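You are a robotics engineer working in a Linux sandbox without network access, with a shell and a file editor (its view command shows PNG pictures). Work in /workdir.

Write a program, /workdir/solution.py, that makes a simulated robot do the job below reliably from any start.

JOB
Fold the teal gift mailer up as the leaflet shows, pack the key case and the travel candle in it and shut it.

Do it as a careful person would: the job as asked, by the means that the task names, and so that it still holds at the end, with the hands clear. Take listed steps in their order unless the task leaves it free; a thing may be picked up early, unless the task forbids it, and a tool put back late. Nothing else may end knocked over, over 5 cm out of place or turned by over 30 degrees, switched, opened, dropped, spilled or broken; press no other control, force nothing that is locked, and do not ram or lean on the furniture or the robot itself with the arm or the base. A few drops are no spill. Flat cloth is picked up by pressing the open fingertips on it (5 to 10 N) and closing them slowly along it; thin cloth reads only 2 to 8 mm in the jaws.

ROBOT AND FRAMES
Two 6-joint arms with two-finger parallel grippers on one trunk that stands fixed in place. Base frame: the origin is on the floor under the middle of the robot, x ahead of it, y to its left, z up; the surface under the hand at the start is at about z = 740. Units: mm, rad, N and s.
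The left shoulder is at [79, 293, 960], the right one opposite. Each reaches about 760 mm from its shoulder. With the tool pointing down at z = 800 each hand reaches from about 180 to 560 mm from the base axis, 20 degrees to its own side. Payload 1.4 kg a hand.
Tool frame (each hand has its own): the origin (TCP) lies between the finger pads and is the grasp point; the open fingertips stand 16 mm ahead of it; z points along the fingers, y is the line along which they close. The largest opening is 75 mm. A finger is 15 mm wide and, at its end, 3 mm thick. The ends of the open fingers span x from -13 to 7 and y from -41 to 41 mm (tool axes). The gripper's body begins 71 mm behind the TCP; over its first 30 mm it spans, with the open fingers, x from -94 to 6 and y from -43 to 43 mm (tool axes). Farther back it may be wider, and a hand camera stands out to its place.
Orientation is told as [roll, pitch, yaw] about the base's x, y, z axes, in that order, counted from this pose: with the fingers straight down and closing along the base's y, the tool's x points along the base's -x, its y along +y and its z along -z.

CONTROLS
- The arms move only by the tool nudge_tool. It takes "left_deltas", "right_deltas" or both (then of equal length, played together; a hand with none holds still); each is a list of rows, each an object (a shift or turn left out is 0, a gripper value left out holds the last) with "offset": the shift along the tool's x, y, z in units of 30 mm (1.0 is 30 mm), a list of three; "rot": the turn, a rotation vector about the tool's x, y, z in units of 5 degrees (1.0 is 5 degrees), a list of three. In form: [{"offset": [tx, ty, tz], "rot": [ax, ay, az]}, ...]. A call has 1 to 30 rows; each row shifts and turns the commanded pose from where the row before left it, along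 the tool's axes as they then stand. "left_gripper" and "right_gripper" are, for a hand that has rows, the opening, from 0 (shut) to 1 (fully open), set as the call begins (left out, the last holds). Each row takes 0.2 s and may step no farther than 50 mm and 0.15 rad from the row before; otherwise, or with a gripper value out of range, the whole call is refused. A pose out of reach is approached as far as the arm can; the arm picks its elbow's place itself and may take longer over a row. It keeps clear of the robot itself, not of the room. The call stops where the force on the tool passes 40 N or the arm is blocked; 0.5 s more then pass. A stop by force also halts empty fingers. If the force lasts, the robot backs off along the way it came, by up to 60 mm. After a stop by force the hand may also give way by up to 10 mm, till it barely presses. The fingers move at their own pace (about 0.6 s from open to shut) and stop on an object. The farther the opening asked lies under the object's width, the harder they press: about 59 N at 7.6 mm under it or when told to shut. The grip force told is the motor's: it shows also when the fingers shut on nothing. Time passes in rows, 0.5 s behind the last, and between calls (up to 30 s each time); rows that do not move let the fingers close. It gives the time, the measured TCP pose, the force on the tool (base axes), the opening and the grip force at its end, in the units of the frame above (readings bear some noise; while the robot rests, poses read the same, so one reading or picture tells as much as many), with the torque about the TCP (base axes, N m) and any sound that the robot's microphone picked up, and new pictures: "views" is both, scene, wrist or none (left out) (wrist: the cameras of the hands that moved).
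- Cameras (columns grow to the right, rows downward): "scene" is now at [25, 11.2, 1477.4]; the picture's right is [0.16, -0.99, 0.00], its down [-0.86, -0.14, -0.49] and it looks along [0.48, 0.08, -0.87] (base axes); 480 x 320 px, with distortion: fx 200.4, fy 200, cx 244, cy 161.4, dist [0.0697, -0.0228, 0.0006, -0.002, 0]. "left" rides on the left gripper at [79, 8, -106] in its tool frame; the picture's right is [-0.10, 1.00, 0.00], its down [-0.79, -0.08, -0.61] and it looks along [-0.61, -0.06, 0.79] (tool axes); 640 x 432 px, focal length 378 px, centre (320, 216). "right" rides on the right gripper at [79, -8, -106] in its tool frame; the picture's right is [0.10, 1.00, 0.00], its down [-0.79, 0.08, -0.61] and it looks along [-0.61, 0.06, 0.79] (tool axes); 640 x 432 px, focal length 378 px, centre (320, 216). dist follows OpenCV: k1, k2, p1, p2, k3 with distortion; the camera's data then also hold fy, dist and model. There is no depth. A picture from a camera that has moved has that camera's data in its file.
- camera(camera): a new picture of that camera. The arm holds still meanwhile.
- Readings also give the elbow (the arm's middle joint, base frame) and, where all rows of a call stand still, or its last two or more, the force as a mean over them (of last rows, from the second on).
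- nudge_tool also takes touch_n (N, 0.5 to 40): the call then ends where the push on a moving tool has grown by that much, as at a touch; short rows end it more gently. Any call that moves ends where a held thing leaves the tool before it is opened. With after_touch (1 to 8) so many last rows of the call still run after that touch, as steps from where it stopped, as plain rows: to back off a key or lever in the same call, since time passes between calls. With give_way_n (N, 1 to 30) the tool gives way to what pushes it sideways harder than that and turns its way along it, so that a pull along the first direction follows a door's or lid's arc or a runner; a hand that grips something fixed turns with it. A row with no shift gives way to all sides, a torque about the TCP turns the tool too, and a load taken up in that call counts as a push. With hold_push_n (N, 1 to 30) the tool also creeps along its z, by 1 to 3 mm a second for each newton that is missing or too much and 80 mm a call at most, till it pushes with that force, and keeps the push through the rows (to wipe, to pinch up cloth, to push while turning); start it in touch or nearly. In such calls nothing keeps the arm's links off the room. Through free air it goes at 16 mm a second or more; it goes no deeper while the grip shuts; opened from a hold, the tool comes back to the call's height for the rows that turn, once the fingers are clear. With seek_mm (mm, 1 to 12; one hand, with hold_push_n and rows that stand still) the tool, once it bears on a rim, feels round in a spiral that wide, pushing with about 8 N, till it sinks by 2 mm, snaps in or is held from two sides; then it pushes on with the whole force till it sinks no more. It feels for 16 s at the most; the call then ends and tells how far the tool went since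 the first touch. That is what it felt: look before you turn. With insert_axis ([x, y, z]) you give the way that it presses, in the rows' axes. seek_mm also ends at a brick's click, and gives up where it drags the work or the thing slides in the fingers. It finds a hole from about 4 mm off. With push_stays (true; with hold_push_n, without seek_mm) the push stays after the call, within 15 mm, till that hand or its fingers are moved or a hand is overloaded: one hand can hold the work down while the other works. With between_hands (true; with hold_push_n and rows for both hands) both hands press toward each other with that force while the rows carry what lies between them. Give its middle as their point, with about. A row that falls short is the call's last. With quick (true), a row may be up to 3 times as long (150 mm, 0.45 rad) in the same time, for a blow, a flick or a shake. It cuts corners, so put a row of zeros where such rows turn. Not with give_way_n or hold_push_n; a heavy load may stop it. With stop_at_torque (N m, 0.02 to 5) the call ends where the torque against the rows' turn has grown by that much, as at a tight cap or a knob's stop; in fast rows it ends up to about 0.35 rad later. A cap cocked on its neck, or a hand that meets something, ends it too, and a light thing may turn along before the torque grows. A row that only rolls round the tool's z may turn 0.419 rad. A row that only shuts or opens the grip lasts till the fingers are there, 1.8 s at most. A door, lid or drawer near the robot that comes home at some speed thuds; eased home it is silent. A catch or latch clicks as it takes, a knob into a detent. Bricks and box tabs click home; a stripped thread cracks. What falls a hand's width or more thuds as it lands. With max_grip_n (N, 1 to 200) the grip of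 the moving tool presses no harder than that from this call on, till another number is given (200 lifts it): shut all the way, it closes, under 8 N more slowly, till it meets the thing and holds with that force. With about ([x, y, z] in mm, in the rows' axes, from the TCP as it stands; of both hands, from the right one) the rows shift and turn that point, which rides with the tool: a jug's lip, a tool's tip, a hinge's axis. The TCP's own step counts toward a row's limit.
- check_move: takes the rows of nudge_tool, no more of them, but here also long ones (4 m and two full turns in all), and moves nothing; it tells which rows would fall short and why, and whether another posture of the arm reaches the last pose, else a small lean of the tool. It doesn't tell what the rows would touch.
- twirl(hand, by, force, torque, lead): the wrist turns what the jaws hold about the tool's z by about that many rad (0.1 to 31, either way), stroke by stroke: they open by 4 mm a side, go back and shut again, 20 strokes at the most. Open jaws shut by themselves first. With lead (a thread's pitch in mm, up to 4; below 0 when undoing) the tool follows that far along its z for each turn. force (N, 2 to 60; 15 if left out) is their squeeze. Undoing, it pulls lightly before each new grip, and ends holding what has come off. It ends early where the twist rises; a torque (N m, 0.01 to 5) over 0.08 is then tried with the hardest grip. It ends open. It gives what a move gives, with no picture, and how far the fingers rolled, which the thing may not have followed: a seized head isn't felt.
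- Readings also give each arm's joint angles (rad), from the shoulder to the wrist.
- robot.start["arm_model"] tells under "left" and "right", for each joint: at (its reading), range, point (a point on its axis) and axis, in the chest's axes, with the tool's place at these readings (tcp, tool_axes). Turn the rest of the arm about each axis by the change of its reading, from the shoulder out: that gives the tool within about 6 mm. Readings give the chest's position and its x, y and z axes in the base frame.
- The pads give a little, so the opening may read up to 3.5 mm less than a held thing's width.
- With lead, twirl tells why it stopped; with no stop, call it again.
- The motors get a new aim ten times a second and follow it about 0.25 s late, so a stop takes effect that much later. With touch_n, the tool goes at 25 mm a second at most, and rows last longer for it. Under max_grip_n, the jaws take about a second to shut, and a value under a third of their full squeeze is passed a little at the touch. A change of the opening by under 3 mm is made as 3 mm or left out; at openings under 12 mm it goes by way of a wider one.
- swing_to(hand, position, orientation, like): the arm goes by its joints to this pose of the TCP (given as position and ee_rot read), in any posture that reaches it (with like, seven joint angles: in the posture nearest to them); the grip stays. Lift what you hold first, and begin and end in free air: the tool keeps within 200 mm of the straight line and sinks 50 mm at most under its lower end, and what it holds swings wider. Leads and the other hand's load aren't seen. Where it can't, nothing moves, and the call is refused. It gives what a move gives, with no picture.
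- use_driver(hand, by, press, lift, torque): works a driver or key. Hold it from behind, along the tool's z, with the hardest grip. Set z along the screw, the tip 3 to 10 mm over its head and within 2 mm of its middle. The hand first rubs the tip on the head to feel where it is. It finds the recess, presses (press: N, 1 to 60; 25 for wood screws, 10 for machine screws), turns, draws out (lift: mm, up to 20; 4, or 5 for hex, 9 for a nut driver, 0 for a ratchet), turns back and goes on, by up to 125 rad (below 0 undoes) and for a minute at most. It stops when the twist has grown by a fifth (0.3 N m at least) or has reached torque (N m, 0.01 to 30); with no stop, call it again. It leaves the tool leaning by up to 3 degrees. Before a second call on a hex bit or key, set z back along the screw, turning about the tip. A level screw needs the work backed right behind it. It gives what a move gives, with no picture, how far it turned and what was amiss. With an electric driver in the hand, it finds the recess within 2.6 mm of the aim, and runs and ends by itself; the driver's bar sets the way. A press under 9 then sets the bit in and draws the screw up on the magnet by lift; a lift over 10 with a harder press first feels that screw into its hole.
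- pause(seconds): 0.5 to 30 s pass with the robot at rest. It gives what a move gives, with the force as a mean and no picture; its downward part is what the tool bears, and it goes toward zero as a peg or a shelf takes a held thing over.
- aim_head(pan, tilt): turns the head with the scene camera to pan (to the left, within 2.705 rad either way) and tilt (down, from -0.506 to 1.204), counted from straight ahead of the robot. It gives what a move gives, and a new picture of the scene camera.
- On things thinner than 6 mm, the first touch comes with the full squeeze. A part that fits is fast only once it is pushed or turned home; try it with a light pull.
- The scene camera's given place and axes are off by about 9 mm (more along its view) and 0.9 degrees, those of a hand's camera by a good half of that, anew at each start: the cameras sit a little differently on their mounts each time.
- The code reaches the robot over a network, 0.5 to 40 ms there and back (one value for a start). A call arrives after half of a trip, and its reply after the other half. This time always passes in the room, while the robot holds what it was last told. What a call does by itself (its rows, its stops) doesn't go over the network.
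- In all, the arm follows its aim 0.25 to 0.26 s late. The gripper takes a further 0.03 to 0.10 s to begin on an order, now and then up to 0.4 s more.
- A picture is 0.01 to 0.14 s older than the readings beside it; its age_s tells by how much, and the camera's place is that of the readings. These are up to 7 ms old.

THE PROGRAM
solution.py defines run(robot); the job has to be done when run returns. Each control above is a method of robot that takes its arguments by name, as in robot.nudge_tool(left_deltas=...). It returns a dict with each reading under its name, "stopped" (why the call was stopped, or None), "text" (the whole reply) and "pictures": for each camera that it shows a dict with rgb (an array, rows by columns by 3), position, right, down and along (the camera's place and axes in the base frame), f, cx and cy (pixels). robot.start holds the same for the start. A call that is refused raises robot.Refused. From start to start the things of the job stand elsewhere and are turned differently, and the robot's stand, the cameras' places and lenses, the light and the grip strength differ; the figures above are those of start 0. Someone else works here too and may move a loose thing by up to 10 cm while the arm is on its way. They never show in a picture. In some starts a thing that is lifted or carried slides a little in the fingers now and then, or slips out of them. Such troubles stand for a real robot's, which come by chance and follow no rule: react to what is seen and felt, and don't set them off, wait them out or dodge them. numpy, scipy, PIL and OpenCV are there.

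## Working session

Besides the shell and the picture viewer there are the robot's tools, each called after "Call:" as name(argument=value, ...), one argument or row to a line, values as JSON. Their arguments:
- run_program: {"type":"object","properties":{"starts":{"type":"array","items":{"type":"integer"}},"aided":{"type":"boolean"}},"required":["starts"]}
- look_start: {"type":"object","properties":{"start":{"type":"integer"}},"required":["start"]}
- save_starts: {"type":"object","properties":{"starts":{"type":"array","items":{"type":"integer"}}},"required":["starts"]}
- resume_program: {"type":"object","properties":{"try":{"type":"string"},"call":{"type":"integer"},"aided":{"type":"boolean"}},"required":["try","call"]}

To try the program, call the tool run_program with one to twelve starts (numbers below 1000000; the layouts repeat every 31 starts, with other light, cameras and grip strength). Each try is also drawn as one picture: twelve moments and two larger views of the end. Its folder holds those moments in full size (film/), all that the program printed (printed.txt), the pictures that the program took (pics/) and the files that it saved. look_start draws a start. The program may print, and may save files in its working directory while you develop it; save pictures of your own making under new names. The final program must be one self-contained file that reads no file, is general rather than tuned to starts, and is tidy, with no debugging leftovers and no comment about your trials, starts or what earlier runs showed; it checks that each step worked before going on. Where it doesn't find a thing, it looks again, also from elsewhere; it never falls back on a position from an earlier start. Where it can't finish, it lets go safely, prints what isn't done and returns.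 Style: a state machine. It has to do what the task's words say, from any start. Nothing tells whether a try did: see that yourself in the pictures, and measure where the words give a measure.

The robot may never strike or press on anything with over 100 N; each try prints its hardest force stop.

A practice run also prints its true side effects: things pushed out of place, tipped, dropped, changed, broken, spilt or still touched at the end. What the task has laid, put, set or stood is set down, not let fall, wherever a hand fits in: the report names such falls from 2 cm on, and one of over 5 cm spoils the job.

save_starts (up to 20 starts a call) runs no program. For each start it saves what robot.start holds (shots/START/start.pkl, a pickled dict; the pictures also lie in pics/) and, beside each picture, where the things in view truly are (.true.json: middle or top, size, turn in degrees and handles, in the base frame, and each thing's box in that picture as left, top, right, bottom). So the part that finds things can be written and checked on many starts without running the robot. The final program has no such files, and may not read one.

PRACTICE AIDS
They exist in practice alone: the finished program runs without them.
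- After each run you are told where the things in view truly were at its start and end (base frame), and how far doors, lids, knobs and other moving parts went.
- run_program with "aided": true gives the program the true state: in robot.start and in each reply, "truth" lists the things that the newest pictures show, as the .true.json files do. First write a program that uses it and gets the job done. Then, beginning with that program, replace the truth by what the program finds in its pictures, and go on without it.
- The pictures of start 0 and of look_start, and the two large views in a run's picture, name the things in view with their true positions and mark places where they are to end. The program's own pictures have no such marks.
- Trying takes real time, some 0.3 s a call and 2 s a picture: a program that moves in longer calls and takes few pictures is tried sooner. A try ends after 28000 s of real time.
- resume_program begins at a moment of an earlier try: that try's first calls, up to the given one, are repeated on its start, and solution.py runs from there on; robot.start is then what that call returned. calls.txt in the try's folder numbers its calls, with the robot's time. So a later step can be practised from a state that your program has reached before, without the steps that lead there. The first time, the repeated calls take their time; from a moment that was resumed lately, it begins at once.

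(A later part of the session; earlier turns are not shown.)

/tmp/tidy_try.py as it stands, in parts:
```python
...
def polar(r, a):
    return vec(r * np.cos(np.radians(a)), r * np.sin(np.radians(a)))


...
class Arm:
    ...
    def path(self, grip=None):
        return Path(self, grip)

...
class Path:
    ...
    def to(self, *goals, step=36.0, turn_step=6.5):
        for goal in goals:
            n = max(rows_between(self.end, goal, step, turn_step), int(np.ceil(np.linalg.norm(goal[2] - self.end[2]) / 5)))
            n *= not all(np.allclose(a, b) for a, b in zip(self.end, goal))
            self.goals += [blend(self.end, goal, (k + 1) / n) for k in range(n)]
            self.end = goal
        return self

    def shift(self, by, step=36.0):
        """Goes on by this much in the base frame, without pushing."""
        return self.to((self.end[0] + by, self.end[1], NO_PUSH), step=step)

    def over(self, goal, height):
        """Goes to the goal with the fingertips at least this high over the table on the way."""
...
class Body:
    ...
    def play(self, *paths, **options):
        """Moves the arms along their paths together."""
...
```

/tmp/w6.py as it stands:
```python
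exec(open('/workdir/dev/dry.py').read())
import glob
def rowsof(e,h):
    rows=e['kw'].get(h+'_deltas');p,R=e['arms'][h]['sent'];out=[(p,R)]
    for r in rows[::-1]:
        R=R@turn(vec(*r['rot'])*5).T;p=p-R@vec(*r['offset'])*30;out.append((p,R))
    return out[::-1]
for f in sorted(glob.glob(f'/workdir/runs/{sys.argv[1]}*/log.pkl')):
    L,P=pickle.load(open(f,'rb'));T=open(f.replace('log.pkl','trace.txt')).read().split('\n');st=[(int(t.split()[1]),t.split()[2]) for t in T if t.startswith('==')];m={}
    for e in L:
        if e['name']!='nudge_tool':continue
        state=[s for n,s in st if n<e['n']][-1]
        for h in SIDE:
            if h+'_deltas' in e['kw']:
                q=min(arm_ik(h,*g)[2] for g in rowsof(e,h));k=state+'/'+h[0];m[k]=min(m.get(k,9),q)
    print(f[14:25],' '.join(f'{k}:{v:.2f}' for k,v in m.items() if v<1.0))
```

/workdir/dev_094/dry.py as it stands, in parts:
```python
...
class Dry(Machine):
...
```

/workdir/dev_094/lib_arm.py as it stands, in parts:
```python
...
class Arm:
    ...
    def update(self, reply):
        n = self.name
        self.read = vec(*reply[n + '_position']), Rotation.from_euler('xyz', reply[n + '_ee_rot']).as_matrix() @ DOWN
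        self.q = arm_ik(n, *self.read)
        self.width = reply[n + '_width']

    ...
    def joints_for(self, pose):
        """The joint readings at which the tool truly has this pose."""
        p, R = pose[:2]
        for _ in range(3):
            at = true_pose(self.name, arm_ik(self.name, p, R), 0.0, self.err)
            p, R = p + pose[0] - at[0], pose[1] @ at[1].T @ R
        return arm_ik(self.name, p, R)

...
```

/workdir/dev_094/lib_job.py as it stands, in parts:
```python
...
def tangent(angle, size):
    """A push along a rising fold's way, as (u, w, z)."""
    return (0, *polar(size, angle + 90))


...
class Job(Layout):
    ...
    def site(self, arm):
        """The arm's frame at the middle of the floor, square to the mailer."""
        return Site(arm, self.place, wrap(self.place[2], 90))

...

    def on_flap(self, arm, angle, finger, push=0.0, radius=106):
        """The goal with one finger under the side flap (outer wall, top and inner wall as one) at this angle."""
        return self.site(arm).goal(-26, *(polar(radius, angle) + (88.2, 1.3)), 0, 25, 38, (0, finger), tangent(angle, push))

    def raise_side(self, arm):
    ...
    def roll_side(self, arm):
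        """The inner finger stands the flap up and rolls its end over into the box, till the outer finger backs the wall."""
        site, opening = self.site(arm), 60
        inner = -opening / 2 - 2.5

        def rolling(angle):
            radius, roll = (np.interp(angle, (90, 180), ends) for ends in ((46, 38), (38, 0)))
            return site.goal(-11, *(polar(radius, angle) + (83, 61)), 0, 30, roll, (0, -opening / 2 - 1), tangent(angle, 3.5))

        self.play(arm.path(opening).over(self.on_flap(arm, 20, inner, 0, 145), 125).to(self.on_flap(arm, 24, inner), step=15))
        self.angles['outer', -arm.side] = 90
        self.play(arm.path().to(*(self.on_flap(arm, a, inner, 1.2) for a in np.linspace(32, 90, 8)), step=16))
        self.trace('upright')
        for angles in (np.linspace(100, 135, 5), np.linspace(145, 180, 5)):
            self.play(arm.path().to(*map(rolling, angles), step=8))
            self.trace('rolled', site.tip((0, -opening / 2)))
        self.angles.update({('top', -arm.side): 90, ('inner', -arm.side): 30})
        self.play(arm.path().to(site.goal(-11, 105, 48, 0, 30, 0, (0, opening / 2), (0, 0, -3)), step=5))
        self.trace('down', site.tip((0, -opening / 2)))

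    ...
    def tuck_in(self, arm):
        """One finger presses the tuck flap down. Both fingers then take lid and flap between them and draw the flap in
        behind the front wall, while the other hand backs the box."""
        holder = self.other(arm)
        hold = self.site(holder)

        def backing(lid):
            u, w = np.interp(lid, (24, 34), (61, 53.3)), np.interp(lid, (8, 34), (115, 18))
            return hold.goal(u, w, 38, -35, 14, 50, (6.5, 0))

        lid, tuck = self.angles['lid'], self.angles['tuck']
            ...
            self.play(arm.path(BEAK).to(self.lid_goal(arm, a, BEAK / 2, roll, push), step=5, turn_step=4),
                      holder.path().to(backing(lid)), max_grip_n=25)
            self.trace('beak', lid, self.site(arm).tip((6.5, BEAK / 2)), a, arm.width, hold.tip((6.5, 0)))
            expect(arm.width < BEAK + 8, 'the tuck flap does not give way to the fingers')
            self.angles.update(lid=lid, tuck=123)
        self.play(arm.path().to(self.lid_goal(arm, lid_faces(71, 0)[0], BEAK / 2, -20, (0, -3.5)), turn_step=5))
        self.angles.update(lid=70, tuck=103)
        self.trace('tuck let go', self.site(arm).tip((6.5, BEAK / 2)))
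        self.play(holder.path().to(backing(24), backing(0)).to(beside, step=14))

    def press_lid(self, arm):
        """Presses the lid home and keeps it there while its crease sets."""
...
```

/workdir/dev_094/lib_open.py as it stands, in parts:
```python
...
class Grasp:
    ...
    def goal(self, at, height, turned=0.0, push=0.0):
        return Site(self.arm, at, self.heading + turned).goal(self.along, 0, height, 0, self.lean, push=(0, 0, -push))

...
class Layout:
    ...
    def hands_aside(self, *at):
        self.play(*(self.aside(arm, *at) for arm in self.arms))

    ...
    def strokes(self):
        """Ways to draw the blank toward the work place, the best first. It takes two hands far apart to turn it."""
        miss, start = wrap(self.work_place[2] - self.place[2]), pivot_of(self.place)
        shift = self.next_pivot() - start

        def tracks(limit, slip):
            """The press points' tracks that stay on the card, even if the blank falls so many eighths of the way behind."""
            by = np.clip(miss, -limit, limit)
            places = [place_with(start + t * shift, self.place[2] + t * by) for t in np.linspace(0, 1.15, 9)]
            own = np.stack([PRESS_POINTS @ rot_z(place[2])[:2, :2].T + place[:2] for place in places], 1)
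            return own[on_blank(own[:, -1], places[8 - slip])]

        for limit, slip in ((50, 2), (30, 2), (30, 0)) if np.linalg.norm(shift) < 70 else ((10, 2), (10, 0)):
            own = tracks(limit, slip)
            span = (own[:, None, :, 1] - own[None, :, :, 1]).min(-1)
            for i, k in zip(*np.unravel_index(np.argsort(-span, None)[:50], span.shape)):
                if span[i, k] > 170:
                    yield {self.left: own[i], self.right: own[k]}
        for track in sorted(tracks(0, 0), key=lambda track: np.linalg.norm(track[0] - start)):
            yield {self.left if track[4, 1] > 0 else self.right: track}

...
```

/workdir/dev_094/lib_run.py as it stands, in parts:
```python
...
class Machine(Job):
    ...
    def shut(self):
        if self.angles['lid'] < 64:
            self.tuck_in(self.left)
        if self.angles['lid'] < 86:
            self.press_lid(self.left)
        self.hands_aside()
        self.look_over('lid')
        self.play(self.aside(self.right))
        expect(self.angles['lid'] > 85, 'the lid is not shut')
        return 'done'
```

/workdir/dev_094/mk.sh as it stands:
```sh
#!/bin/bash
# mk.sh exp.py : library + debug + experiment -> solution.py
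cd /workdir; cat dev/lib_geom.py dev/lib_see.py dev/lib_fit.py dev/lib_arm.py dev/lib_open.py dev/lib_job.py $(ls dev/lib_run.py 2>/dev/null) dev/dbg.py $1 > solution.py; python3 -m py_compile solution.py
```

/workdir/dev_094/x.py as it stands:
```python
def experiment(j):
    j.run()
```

```bash
cd /workdir; python3 - <<'E'
import re
p='dev/lib_open.py';s=open(p).read()
old="for limit, slip in ((50, 2), (30, 2), (30, 0)) if np.linalg.norm(shift) < 70 else ((10, 2), (10, 0)):"
new="for limit, slip in ((50, 3), (30, 3), (30, 2), (30, 0)) if np.linalg.norm(shift) < 70 else ((10, 2), (10, 0)):"
assert old in s;open(p,'w').write(s.replace(old,new))
p='dev/lib_job.py';s=open(p).read()
old='''    def on_flap(self, arm, angle, finger, push=0.0, radius=106):
        """The goal with one finger under the side flap (outer wall, top and inner wall as one) at this angle."""
        return self.site(arm).goal(-26, *(polar(radius, angle) + (88.2, 1.3)), 0, 25, 38, (0, finger), tangent(angle, push))
'''
new='''    def on_flap(self, arm, angle, finger, push=0.0, radius=106, roll=38):
        """The goal with one finger under the side flap (outer wall, top and inner wall as one) at this angle."""
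        return self.site(arm).goal(-26, *(polar(radius, angle) + (88.2, 1.3)), 0, 25, roll, (0, finger), tangent(angle, push))
'''
assert old in s;s=s.replace(old,new)
old='''        self.play(arm.path(opening).over(self.on_flap(arm, 20, inner, 0, 145), 125).to(self.on_flap(arm, 24, inner), step=15))
'''
new='''        beside, under = (self.on_flap(arm, angle, inner, 0, radius, 33) for angle, radius in ((20, 145), (24, 106)))
        self.play(arm.path(opening).over(beside, 125).to(under, step=15))
'''
assert old in s;s=s.replace(old,new)
old='''        self.play(holder.path().to(backing(24), backing(0)).to(beside, step=14))
'''
new='''        self.press_lid(arm)
        self.play(holder.path().shift(hold.axes @ (8, 30, 25), step=12))
'''
assert old in s;s=s.replace(old,new)
open(p,'w').write(s)
p='dev/lib_run.py';s=open(p).read()
old='''        if self.angles['lid'] < 86:
            self.press_lid(self.left)'''
new='''        elif self.angles['lid'] < 86:
            self.press_lid(self.left)'''
assert old in s;open(p,'w').write(s.replace(old,new))
E
cat dev/dry.py; cat /tmp/m4.py; python3 dev/tidy.py /tmp/tidy_try.py
```

```text
# offline dry run: perfect arms, prints reach margins and clearances for each play()
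import sys,pickle
src=''.join(open('/workdir/dev/'+f).read() for f in ('lib_geom.py','lib_see.py','lib_fit.py','lib_arm.py','lib_open.py','lib_job.py','lib_run.py','extra.py') if __import__('os').path.exists('/workdir/dev/'+f))
exec(src)
from scipy.spatial import ConvexHull
np.set_printoptions(precision=1,suppress=True,linewidth=170)
def short(c): return c[:2] if isinstance(c, str) else ''.join(w[0] for w in c[0].split()) + 'LR'[c[1] > 0]
PTS={}
for n,(pa,at,ax,ol) in PANELS.items():
    g=np.stack(np.meshgrid(np.arange(ol[:,0].min(),ol[:,0].max(),6),np.arange(ol[:,1].min(),ol[:,1].max(),6)),-1).reshape(-1,2)
    g=[p for p in g if cv2.pointPolygonTest(ol.astype('f4'),tuple(map(float,p)),False)>0]
    for a,b in zip(ol,np.roll(ol,-1,0)): g+=list(np.linspace(a,b,int(np.linalg.norm(b-a)/2.5)+2))
    PTS[n]=np.c_[np.array(g),np.full(len(g),1.3)]
HC={}
def hulls(w):
    w=round(w)
    if w not in HC:
        H=hand_hulls(w);pts=[]
        for h in H:
            c=ConvexHull(h)
            for s in c.simplices:
                for a,b in((0,1),(1,2),(0,2)):pts+=list(np.linspace(h[s[a]],h[s[b]],6))
        HC[w]=[ConvexHull(h).equations for h in H],np.unique(np.round(pts),axis=0)
    return HC[w]
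PART=['tip','fing','tip','fing','rail','body','wrist','cam']
def gap(goal,w,pts):
    l=(pts-goal[0])@goal[1];d=[(l@e[:,:3].T+e[:,3]).max(1).min() for e in hulls(w)[0]];k=int(np.argmin(d));return d[k],PART[k]
def world_pts(place,angles):
    o,A=box_frame(place);return {n:(PTS[n]@R.T+t)@A.T+o for n,(R,t) in panel_frames(angles).items()}
class Fake:
    class Refused(Exception):pass
    def __init__(s):
        s.start=pickle.load(open('/workdir/shots/3/start.pkl','rb'))
class Dry(Machine):
    verbose=True
    def __init__(s,place,**angles):
        Machine.__init__(s,Fake());s.place=vec(*place);s.play=s.body.play=s.fake_play;s.body.settle=lambda*a,**k:None;s.t=0;s.body.pause=s.fake_pause;s.body.look=lambda*a:None
        for a in s.arms:a.goal=Site(a).goal(330,300,140);a.q=a.joints_for(a.goal)
    def fake_pause(s,t):s.t+=t
    def trace(s,label,*m):
        if s.verbose:print('--',label,round(s.t))
    def look_over(s,*a,**k):pass
    def confirm(s,*a,**k):pass
    def fake_play(s,*paths,**o):
        n=max(1,*(len(p.goals) for p in paths));s.t+=0.2*n+0.5*np.ceil(n/30);W=world_pts(s.place,s.angles);out=[]
        for p in paths:
            p.wait(n-len(p.goals))
            if p.grip is not None:p.arm.width=max(p.grip,4.5*('max_grip_n' in o))
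        G={a:[a.goal]*n for a in s.arms};G.update({p.arm:p.goals for p in paths})
        for p in paths:
            a=p.arm;Q=np.array([a.joints_for(g) for g in p.goals]);m=np.minimum(Q-JOINT_LOW,JOINT_HIGH-Q);k,j=np.unravel_index(m.argmin(),m.shape)
            t=f'{a.name[0].upper()}'
            if m.min()<0.15:t+=f' JOINT{j+1} {m.min():.2f}@{k}'
            C=[arm_chain(a.name,q+a.jacobian(q)@g[2]/JOINT_STIFFNESS)[-1] for q,g in zip(Q,p.goals)]
            for nm,at,top in (('WRISTX',(-44,0,-166.3),975),('CAMX',(79,0,-106),900)):
                wx=min([999]+[x[0] for x in (c[0]+c[1]@at for c in C) if x[2]<top])
                if wx<220:t+=f' {nm} {wx:.0f}'
            low=min(((hulls(a.width)[1][hulls(a.width)[1][:,2]<-20]@g[1].T+g[0])[:,2].min()-TABLE) for g in p.goals)
            if low<22:t+=f' low {low:.0f}'
            for name,pts in W.items():
                if np.ptp(pts[:,2])<3 and pts[:,2].max()<TABLE+4:continue
                d=[gap(g,a.width,pts) for g in p.goals];k=int(np.argmin([x[0] for x in d]))
                if d[k][0]<9:t+=f' {short(name)}:{d[k][1]} {d[k][0]-1.3:.0f}@{k}'
            out.append(t)
        d=[min(gap(l,s.left.width,hulls(s.right.width)[1]@r[1].T+r[0])[0],gap(r,s.right.width,hulls(s.left.width)[1]@l[1].T+l[0])[0]) for l,r in zip(G[s.left],G[s.right])]
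        wr=min(np.linalg.norm((l[0]-44*l[1][:,0]-166.3*l[1][:,2])-(r[0]-44*r[1][:,0]-166.3*r[1][:,2])) for l,r in zip(G[s.left],G[s.right]))
        if min(d)<70 or wr<170:out.append(f'HANDS {min(d):.0f}@{np.argmin(d)} wr {wr:.0f}')
        for p in paths:p.arm.goal=p.end;p.arm.q=p.arm.q_goal=p.arm.joints_for(p.end)
        if s.verbose:print(f'   n={n}',' | '.join(out))

SHOTS=[]
def draw(j,goals=None,label='',views=((0,15),(90,8),(0,89)),size=330,sc=0.72):
    """orthographic pictures (azimuth from the robot's side, elevation) of box and hands"""
    o,A=box_frame(j.place);polys=[]
    for n,(R,t) in panel_frames(j.angles).items():
        P=(np.c_[PANELS[n][3],np.full(len(PANELS[n][3]),1.3)]@R.T+t)@A.T+o;polys.append((P,(120,110,20),True))
    for a,col in ((j.left,(60,60,220)),(j.right,(60,160,60))):
        g=(goals or {}).get(a,a.goal)
        for h in hand_hulls(a.width):polys.append((h@g[1].T+g[0],col,False))
    ims=[]
    for az,el in views:
        V=rot_z(az)@rot_y(el);im=np.full((size,size,3),255,'uint8');c=o+(0,0,90)
        for P,col,fill in polys:
            q=(P-c)@V;uv=np.round((np.c_[-q[:,1],-q[:,2]]*sc+size/2)*4).astype('i4')
            if not fill:uv=cv2.convexHull(uv)
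            ov=im.copy();cv2.fillPoly(ov,[uv],col,shift=2);im=cv2.addWeighted(ov,0.13,im,0.87,0);cv2.polylines(im,[uv],True,col,1,cv2.LINE_AA,2)
        ims.append(im)
    im=np.vstack(ims);cv2.putText(im,label,(3,14),0,0.5,(0,0,0),1);SHOTS.append(im)
def save_shots():cv2.imwrite('/workdir/v/a.png',np.hstack(SHOTS))
exec(open('/workdir/dev/sweep.py').read())
LF=pickle.load(open('/workdir/dev/leaf2.pkl','rb'));import json
def planned(k):
    x,edge=LF[k];t=json.load(open(f'/workdir/shots/{k}/pics/000_scene.true.json'))['things'];t=[a for a in t if a['name']=='teal gift mailer'][0]
    j=Sweep((*t['centre'][:2],t['yaw']));g=Layout.plan.__globals__;g['find_leaflet']=lambda v:x;g['near_edge']=lambda v:edge;j.plan(None);return j
if __name__=='__main__':
  for k in sorted(LF,key=lambda k:LF[k][0][0]+0.6*LF[k][0][1]):
    j=planned(k);w=np.array(j.turning_way);txt=f'L{k} {LF[k][0].round()} from {j.place} pivot {j.first_pivot} work {j.work_place[:2]} turn y {w[:,1].min():.0f} n {len(w)} mid {w[np.abs(w[:,2]-225).argmin(),:2]}'
    if len(sys.argv)>1 and str(k) in sys.argv[1:]:
        j.place=j.work_place.copy();j.go(*ALL);txt+='\n    '+' '.join(f'{a}/{b}:{v:.0f}' for (a,b),v in j.gaps(LF[k][0]).items())+'\n    '+' '.join(f'{a}/{b}:{v[0]:.2f},{v[1]:.0f}' for (a,b),v in j.worst.items() if v[0]<0.15 or v[1]<220)
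    print(txt)
unknown names set() | lines 1942 | longest 130
```

```bash
cd /workdir; cat > /tmp/w2.py <<'E'
exec(open('/workdir/dev/dry.py').read())
j=Dry((402,20,-90))
j.angles.update({'front':89,'back':89,'lid':0,'tuck':56})
for s in (1,-1): j.angles.update({('outer',s):90,('top',s):90,('inner',s):90,('front ear',s):88,('back ear',s):88,('wing',s):95})
orig=j.fake_play
def play(*paths,**o):
    for p in paths:
        if p.arm is j.right and p.goals: print('      q3',np.array([p.arm.joints_for(g)[2] for g in p.goals]).round(2).tolist())
    orig(*paths,**o)
j.play=play
j.tuck_in(j.left);j.hands_aside()
E
python3 /tmp/w2.py | tail -32
```

```text
-- down 6
   n=3 L li:tip 6@2 tu:tip -2@0
-- down 7
   n=2 L tu:tip -2@1
-- down 8
   n=4 L li:fing -5@3 tu:fing -5@3 | R
-- beak 10
      q3 [0.9, 0.88]
   n=4 L li:fing -6@0 tu:fing -6@0 | R ba:tip 5@1 oR:tip 6@0 beR:tip 6@1
-- beak 11
      q3 [0.88, 0.87]
   n=4 L li:fing -6@0 tu:fing -6@0 | R ba:tip 3@1 li:fing 5@1 wR:fing 7@0 | HANDS 67@1 wr 356
-- beak 12
      q3 [0.88]
   n=4 L li:fing -5@0 tu:fing -5@0 | R ba:tip 0@0 li:tip 1@1 | HANDS 52@3 wr 346
-- beak 14
   n=4 L li:fing -5@0 tu:fing -5@0 | R ba:tip 0@0 li:tip 1@0 | HANDS 50@3 wr 358
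-- beak 15
   n=4 L li:fing -4@0 tu:fing -4@0 | R ba:tip 0@0 li:tip 1@0 | HANDS 48@2 wr 371
-- beak 16
   n=3 L JOINT4 0.10@2 fr:tip -1@2 li:fing -4@0 tu:fing -4@0 | R ba:tip 0@0 li:tip 1@0 | HANDS 52@0 wr 383
-- beak 17
   n=9 L fr:tip -0@0 li:tip -3@7 tu:fing 3@0 | HANDS 55@8 wr 352
-- tuck let go 20
   n=9 L li:fing -6@7 tu:rail 2@7 | HANDS 55@2 wr 310
-- shut 22
-- pressed 32
   n=5 L li:tip -0@0 | HANDS 53@4 wr 310
      q3 [0.87, 0.86, 0.84, 0.82]
   n=4 R ba:tip 2@0 li:tip 2@0 | HANDS 59@0 wr 322
      q3 [0.77, 0.66, 0.65, 0.85, 1.06, 1.2, 1.32, 1.4, 1.47, 1.52, 1.55, 1.56, 1.57, 1.56, 1.55]
   n=16 L JOINT4 0.14@15 | R JOINT4 0.12@12
```

```bash
cd /workdir; cat > /tmp/w9.py <<'E'
exec(open('/workdir/dev/dry.py').read())
j=Dry((402,20,-90));a=j.right;hold=j.site(a)
np.set_printoptions(precision=2)
for yaw,lean,roll in ((-35,14,50),(-35,8,50),(-25,14,50),(-25,8,50)):
  print(yaw,lean,roll)
  for u,w,z in ((53.3,18,38),(61,18,38),(61,55,38),(61,115,38),(61,48,63),(61,48,100),(61,48,170),(61,115,100),(30,115,100),(30,180,70)):
    g=hold.goal(u,w,z,yaw,lean,roll,(6.5,0));print('   ',u,w,z,a.joints_for(g),(g[0]+g[1]@(-44,0,-166.3)).round())
E
python3 /tmp/w9.py; python3 /tmp/w6.py 094 | tail -14 | cut -c1-250
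```

```text
-35 14 50
    53.3 18 38 [ 0.37  1.23  0.88  0.94  0.68 -0.08] [ 542. -113.  899.]
    61 18 38 [ 0.37  1.28  0.78  1.    0.68 -0.09] [ 550. -113.  899.]
    61 55 38 [ 0.3   1.24  0.86  1.04  0.67 -0.2 ] [ 550. -150.  899.]
    61 115 38 [ 0.18  1.22  0.9   1.16  0.68 -0.38] [ 550. -210.  899.]
    61 48 63 [ 0.31  1.2   0.83  1.09  0.67 -0.18] [ 550. -143.  924.]
    61 48 100 [ 0.31  1.16  0.77  1.19  0.67 -0.18] [ 550. -143.  961.]
    61 48 170 [ 0.31  1.18  0.44  1.5   0.67 -0.18] [ 550. -143. 1031.]
    61 115 100 [ 0.18  1.12  0.83  1.32  0.68 -0.38] [ 550. -210.  961.]
    30 115 100 [ 0.19  0.95  1.16  1.15  0.68 -0.36] [ 519. -210.  961.]
    30 180 70 [ 0.05  1.02  1.16  1.25  0.71 -0.58] [ 519. -275.  931.]
-35 8 50
    53.3 18 38 [ 0.38  1.53  0.25  1.41  0.69 -0.19] [ 557. -101.  898.]
    61 18 38 [ 0.38  1.54  0.25  1.41  0.69 -0.2 ] [ 565. -101.  898.]
    61 55 38 [ 0.31  1.54  0.25  1.49  0.7  -0.3 ] [ 565. -138.  898.]
    61 115 38 [ 0.2   1.48  0.37  1.56  0.72 -0.47] [ 565. -198.  898.]
    61 48 63 [ 0.32  1.49  0.25  1.53  0.7  -0.28] [ 565. -131.  923.]
    61 48 100 [ 0.32  1.42  0.25  1.6   0.7  -0.28] [ 565. -131.  960.]
    61 48 170 [ 0.32  1.29  0.25  1.72  0.7  -0.28] [ 565. -131. 1030.]
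    61 115 100 [ 0.2   1.42  0.25  1.74  0.72 -0.47] [ 565. -198.  960.]
    30 115 100 [ 0.21  1.1   0.9   1.4   0.72 -0.45] [ 534. -198.  960.]
    30 180 70 [ 0.08  1.15  0.94  1.46  0.76 -0.64] [ 534. -263.  930.]
-25 14 50
    53.3 18 38 [0.36 1.05 1.26 0.54 0.71 0.17] [ 521. -126.  899.]
    61 18 38 [0.36 1.08 1.19 0.58 0.71 0.16] [ 529. -126.  899.]
    61 55 38 [0.28 1.05 1.24 0.64 0.69 0.06] [ 529. -163.  899.]
    61 115 38 [ 0.16  1.04  1.26  0.79  0.67 -0.13] [ 529. -223.  899.]
    61 48 63 [0.3  1.01 1.22 0.69 0.69 0.08] [ 529. -156.  924.]
    61 48 100 [0.3  0.94 1.19 0.79 0.69 0.08] [ 529. -156.  961.]
    61 48 170 [0.3  0.87 1.04 1.01 0.69 0.08] [ 529. -156. 1031.]
    61 115 100 [ 0.16  0.93  1.21  0.95  0.67 -0.13] [ 529. -223.  961.]
    30 115 100 [ 0.17  0.8   1.45  0.82  0.68 -0.12] [ 498. -223.  961.]
    30 180 70 [ 0.03  0.88  1.43  0.95  0.68 -0.35] [ 498. -288.  931.]
-25 8 50
    53.3 18 38 [0.37 1.18 0.97 0.84 0.7  0.06] [ 538. -117.  898.]
    61 18 38 [0.36 1.23 0.89 0.89 0.7  0.05] [ 546. -117.  898.]
    61 55 38 [ 0.29  1.19  0.95  0.94  0.69 -0.06] [ 546. -154.  898.]
    61 115 38 [ 0.18  1.17  0.99  1.07  0.69 -0.24] [ 546. -214.  898.]
    61 48 63 [ 0.31  1.15  0.93  0.99  0.69 -0.04] [ 546. -147.  923.]
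    61 48 100 [ 0.31  1.1   0.88  1.09  0.69 -0.04] [ 546. -147.  960.]
    61 48 170 [ 0.31  1.07  0.65  1.35  0.69 -0.04] [ 546. -147. 1030.]
    61 115 100 [ 0.18  1.07  0.93  1.23  0.69 -0.24] [ 546. -214.  960.]
    30 115 100 [ 0.19  0.92  1.23  1.07  0.69 -0.22] [ 515. -214.  960.]
    30 180 70 [ 0.05  0.99  1.23  1.17  0.72 -0.44] [ 515. -279.  930.]
094_start31 back_wall/r:0.98 left_wall/r:0.90 shut/r:0.80
094_start33 line_up/l:0.54 line_up/r:0.58 left_wall/r:0.98 shut/r:0.91
094_start34 line_up/l:0.60 back_wall/r:0.99 left_wall/r:0.92 shut/r:0.83
094_start37 survey/r:0.86 line_up/l:0.70 line_up/r:0.51 back_wall/r:0.98 left_wall/r:0.79 shut/r:0.83
094_start38 line_up/r:0.81 back_wall/r:0.85 left_wall/r:0.81 shut/r:0.68
094_start43 survey/l:0.90 clear_table/l:0.82 clear_table/r:0.97 calibrate/l:0.95
094_start44 survey/l:0.99 line_up/l:0.51 line_up/r:0.72 calibrate/l:0.98 left_wall/r:0.89 shut/r:0.87
094_start45 line_up/l:0.68 line_up/r:0.55 calibrate/l:0.94 left_wall/r:0.88 shut/r:0.81
094_start66 survey/l:0.69 line_up/l:0.78 line_up/r:0.53 calibrate/l:0.84 back_wall/r:1.00 left_wall/r:0.62 shut/r:0.48
094_start70 line_up/l:0.84 calibrate/l:0.69 front_wall/l:0.82 back_wall/l:0.91 shut/r:0.98
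094_start71 line_up/l:0.79 line_up/r:0.61 calibrate/l:0.96 back_wall/r:0.97 left_wall/r:0.83 shut/r:0.83
094_start78 line_up/l:0.54 line_up/r:0.74 calibrate/l:0.93 shut/r:0.88
```

```bash
cd /workdir; python3 - <<'E'
p='dev/lib_job.py';s=open(p).read()
old='''        self.play(holder.path().shift(hold.axes @ (8, 30, 25), step=12))
'''
new='''        self.play(holder.path().to(hold.goal(63, 115, 50, -20, 14, 45, (6.5, 0)), beside, step=18))
'''
assert old in s;s=s.replace(old,new);open(p,'w').write(s)
E
python3 /tmp/w2.py > /tmp/a35.txt; sed -i 's/return hold.goal(u, w, 38, -35, 14, 50, (6.5, 0))/return hold.goal(u, w, 38, -31, 14, 50, (6.5, 0))/' dev/lib_job.py; python3 /tmp/w2.py > /tmp/a31.txt; cat /tmp/a35.txt | cut -c1-260; echo ======; cat /tmp/a31.txt | cut -c1-260
```

```text
      q3 [1.92, 1.9, 1.87, 1.84, 1.81, 1.76, 1.61, 1.43, 1.21, 0.9]
   n=16 L | R
-- over tuck 4
   n=4 L tu:tip -2@3
-- down 5
   n=4 L li:tip 4@3 tu:fing -5@3
-- down 6
   n=3 L li:tip 6@2 tu:tip -2@0
-- down 7
   n=2 L tu:tip -2@1
-- down 8
   n=4 L li:fing -5@3 tu:fing -5@3 | R
-- beak 10
      q3 [0.9, 0.88]
   n=4 L li:fing -6@0 tu:fing -6@0 | R ba:tip 5@1 oR:tip 6@0 beR:tip 6@1
-- beak 11
      q3 [0.88, 0.87]
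   n=4 L li:fing -6@0 tu:fing -6@0 | R ba:tip 3@1 li:fing 5@1 wR:fing 7@0 | HANDS 67@1 wr 356
-- beak 12
      q3 [0.88]
   n=4 L li:fing -5@0 tu:fing -5@0 | R ba:tip 0@0 li:tip 1@1 | HANDS 52@3 wr 346
-- beak 14
   n=4 L li:fing -5@0 tu:fing -5@0 | R ba:tip 0@0 li:tip 1@0 | HANDS 50@3 wr 358
-- beak 15
   n=4 L li:fing -4@0 tu:fing -4@0 | R ba:tip 0@0 li:tip 1@0 | HANDS 48@2 wr 371
-- beak 16
   n=3 L JOINT4 0.10@2 fr:tip -1@2 li:fing -4@0 tu:fing -4@0 | R ba:tip 0@0 li:tip 1@0 | HANDS 52@0 wr 383
-- beak 17
   n=9 L fr:tip -0@0 li:tip -3@7 tu:fing 3@0 | HANDS 55@8 wr 352
-- tuck let go 20
   n=9 L li:fing -6@7 tu:rail 2@7 | HANDS 55@2 wr 310
-- shut 22
-- pressed 32
   n=5 L li:tip -0@0 | HANDS 53@4 wr 310
      q3 [1.01, 1.11, 1.2, 1.28, 1.35, 1.41, 1.49, 1.57, 1.64, 1.7, 1.76]
   n=11 R ba:tip 1@0 li:tip 2@0 oR:tip 4@3 tR:tip 7@3 iR:fing 8@2 beR:tip 4@3 wR:tip 6@2 | HANDS 61@0 wr 328
      q3 [1.72, 1.65, 1.57, 1.6, 1.63, 1.64, 1.64, 1.64, 1.63, 1.61, 1.58, 1.55]
   n=16 L JOINT4 0.14@15 | R JOINT4 0.14@12
======
      q3 [1.92, 1.9, 1.87, 1.84, 1.81, 1.76, 1.63, 1.48, 1.3, 1.06]
   n=16 L | R
-- over tuck 4
   n=4 L tu:tip -2@3
-- down 5
   n=4 L li:tip 4@3 tu:fing -5@3
-- down 6
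   n=3 L li:tip 6@2 tu:tip -2@0
-- down 7
   n=2 L tu:tip -2@1
-- down 8
   n=4 L li:fing -5@3 tu:fing -5@3 | R
-- beak 10
      q3 [1.06, 1.05]
   n=4 L li:fing -6@0 tu:fing -6@0 | R ba:tip 6@1 oR:tip 6@1 beR:tip 6@1
-- beak 11
      q3 [1.05, 1.04]
   n=4 L li:fing -6@0 tu:fing -6@0 | R ba:tip 3@1 li:fing 4@1 wR:fing 6@0 | HANDS 67@1 wr 357
-- beak 12
      q3 [1.05]
   n=4 L li:fing -5@0 tu:fing -5@0 | R ba:tip 0@0 li:fing 0@0 | HANDS 51@1 wr 346
-- beak 14
   n=4 L li:fing -5@0 tu:fing -5@0 | R ba:tip 0@0 li:fing 0@0 | HANDS 48@3 wr 357
-- beak 15
   n=4 L li:fing -4@0 tu:fing -4@0 | R ba:tip 0@0 li:fing 0@0 | HANDS 46@2 wr 368
-- beak 16
   n=3 L JOINT4 0.10@2 fr:tip -1@2 li:fing -4@0 tu:fing -4@0 | R ba:tip 0@0 li:fing 0@0 | HANDS 49@0 wr 380
-- beak 17
   n=9 L fr:tip -0@0 li:tip -3@7 tu:fing 3@0 | HANDS 52@8 wr 351
-- tuck let go 20
   n=9 L li:fing -6@7 tu:rail 2@7 | HANDS 52@0 wr 311
-- shut 22
-- pressed 32
   n=5 L li:tip -0@0 | HANDS 50@4 wr 311
      q3 [1.13, 1.2, 1.26, 1.32, 1.37, 1.41, 1.49, 1.57, 1.64, 1.7, 1.76]
   n=11 R ba:tip 1@0 li:tip 1@0 oR:tip 4@3 tR:tip 7@3 iR:fing 7@2 beR:tip 4@3 wR:tip 5@2 | HANDS 60@0 wr 329
      q3 [1.72, 1.65, 1.57, 1.6, 1.63, 1.64, 1.64, 1.64, 1.63, 1.61, 1.58, 1.55]
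   n=16 L JOINT4 0.14@15 | R JOINT4 0.14@12
```

```bash
cd /workdir; sed -i 's/return hold.goal(u, w, 38, -31, 14, 50, (6.5, 0))/return hold.goal(u, w, 38, -35, 14, 50, (6.5, 0))/' dev/lib_job.py; python3 - <<'E'
p='/workdir/dev/lib_job.py';s=open(p).read()
old='''        """One finger presses the tuck flap down. Both fingers then take lid and flap between them and draw the flap in
        behind the front wall, while the other hand backs the box."""'''
new='''        """One finger presses the tuck flap down. Both fingers then take lid and flap between them, draw the flap in
        behind the front wall and press the lid home, while the other hand backs the box."""'''
assert old in s;open(p,'w').write(s.replace(old,new))
E
python3 dev/tidy.py /tmp/tidy_try.py; bash dev/mk.sh dev/x.py; diff dev_094/lib_job.py dev/lib_job.py
```

```text
unknown names set() | lines 1942 | longest 130
255c255
<     def on_flap(self, arm, angle, finger, push=0.0, radius=106):
---
>     def on_flap(self, arm, angle, finger, push=0.0, radius=106, roll=38):
257c257
<         return self.site(arm).goal(-26, *(polar(radius, angle) + (88.2, 1.3)), 0, 25, 38, (0, finger), tangent(angle, push))
---
>         return self.site(arm).goal(-26, *(polar(radius, angle) + (88.2, 1.3)), 0, 25, roll, (0, finger), tangent(angle, push))
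281c281,282
<         self.play(arm.path(opening).over(self.on_flap(arm, 20, inner, 0, 145), 125).to(self.on_flap(arm, 24, inner), step=15))
---
>         beside, under = (self.on_flap(arm, angle, inner, 0, radius, 33) for angle, radius in ((20, 145), (24, 106)))
>         self.play(arm.path(opening).over(beside, 125).to(under, step=15))
461,462c462,463
<         """One finger presses the tuck flap down. Both fingers then take lid and flap between them and draw the flap in
<         behind the front wall, while the other hand backs the box."""
---
>         """One finger presses the tuck flap down. Both fingers then take lid and flap between them, draw the flap in
>         behind the front wall and press the lid home, while the other hand backs the box."""
493c494,495
<         self.play(holder.path().to(backing(24), backing(0)).to(beside, step=14))
---
>         self.press_lid(arm)
>         self.play(holder.path().to(hold.goal(63, 115, 50, -20, 14, 45, (6.5, 0)), beside, step=18))
```

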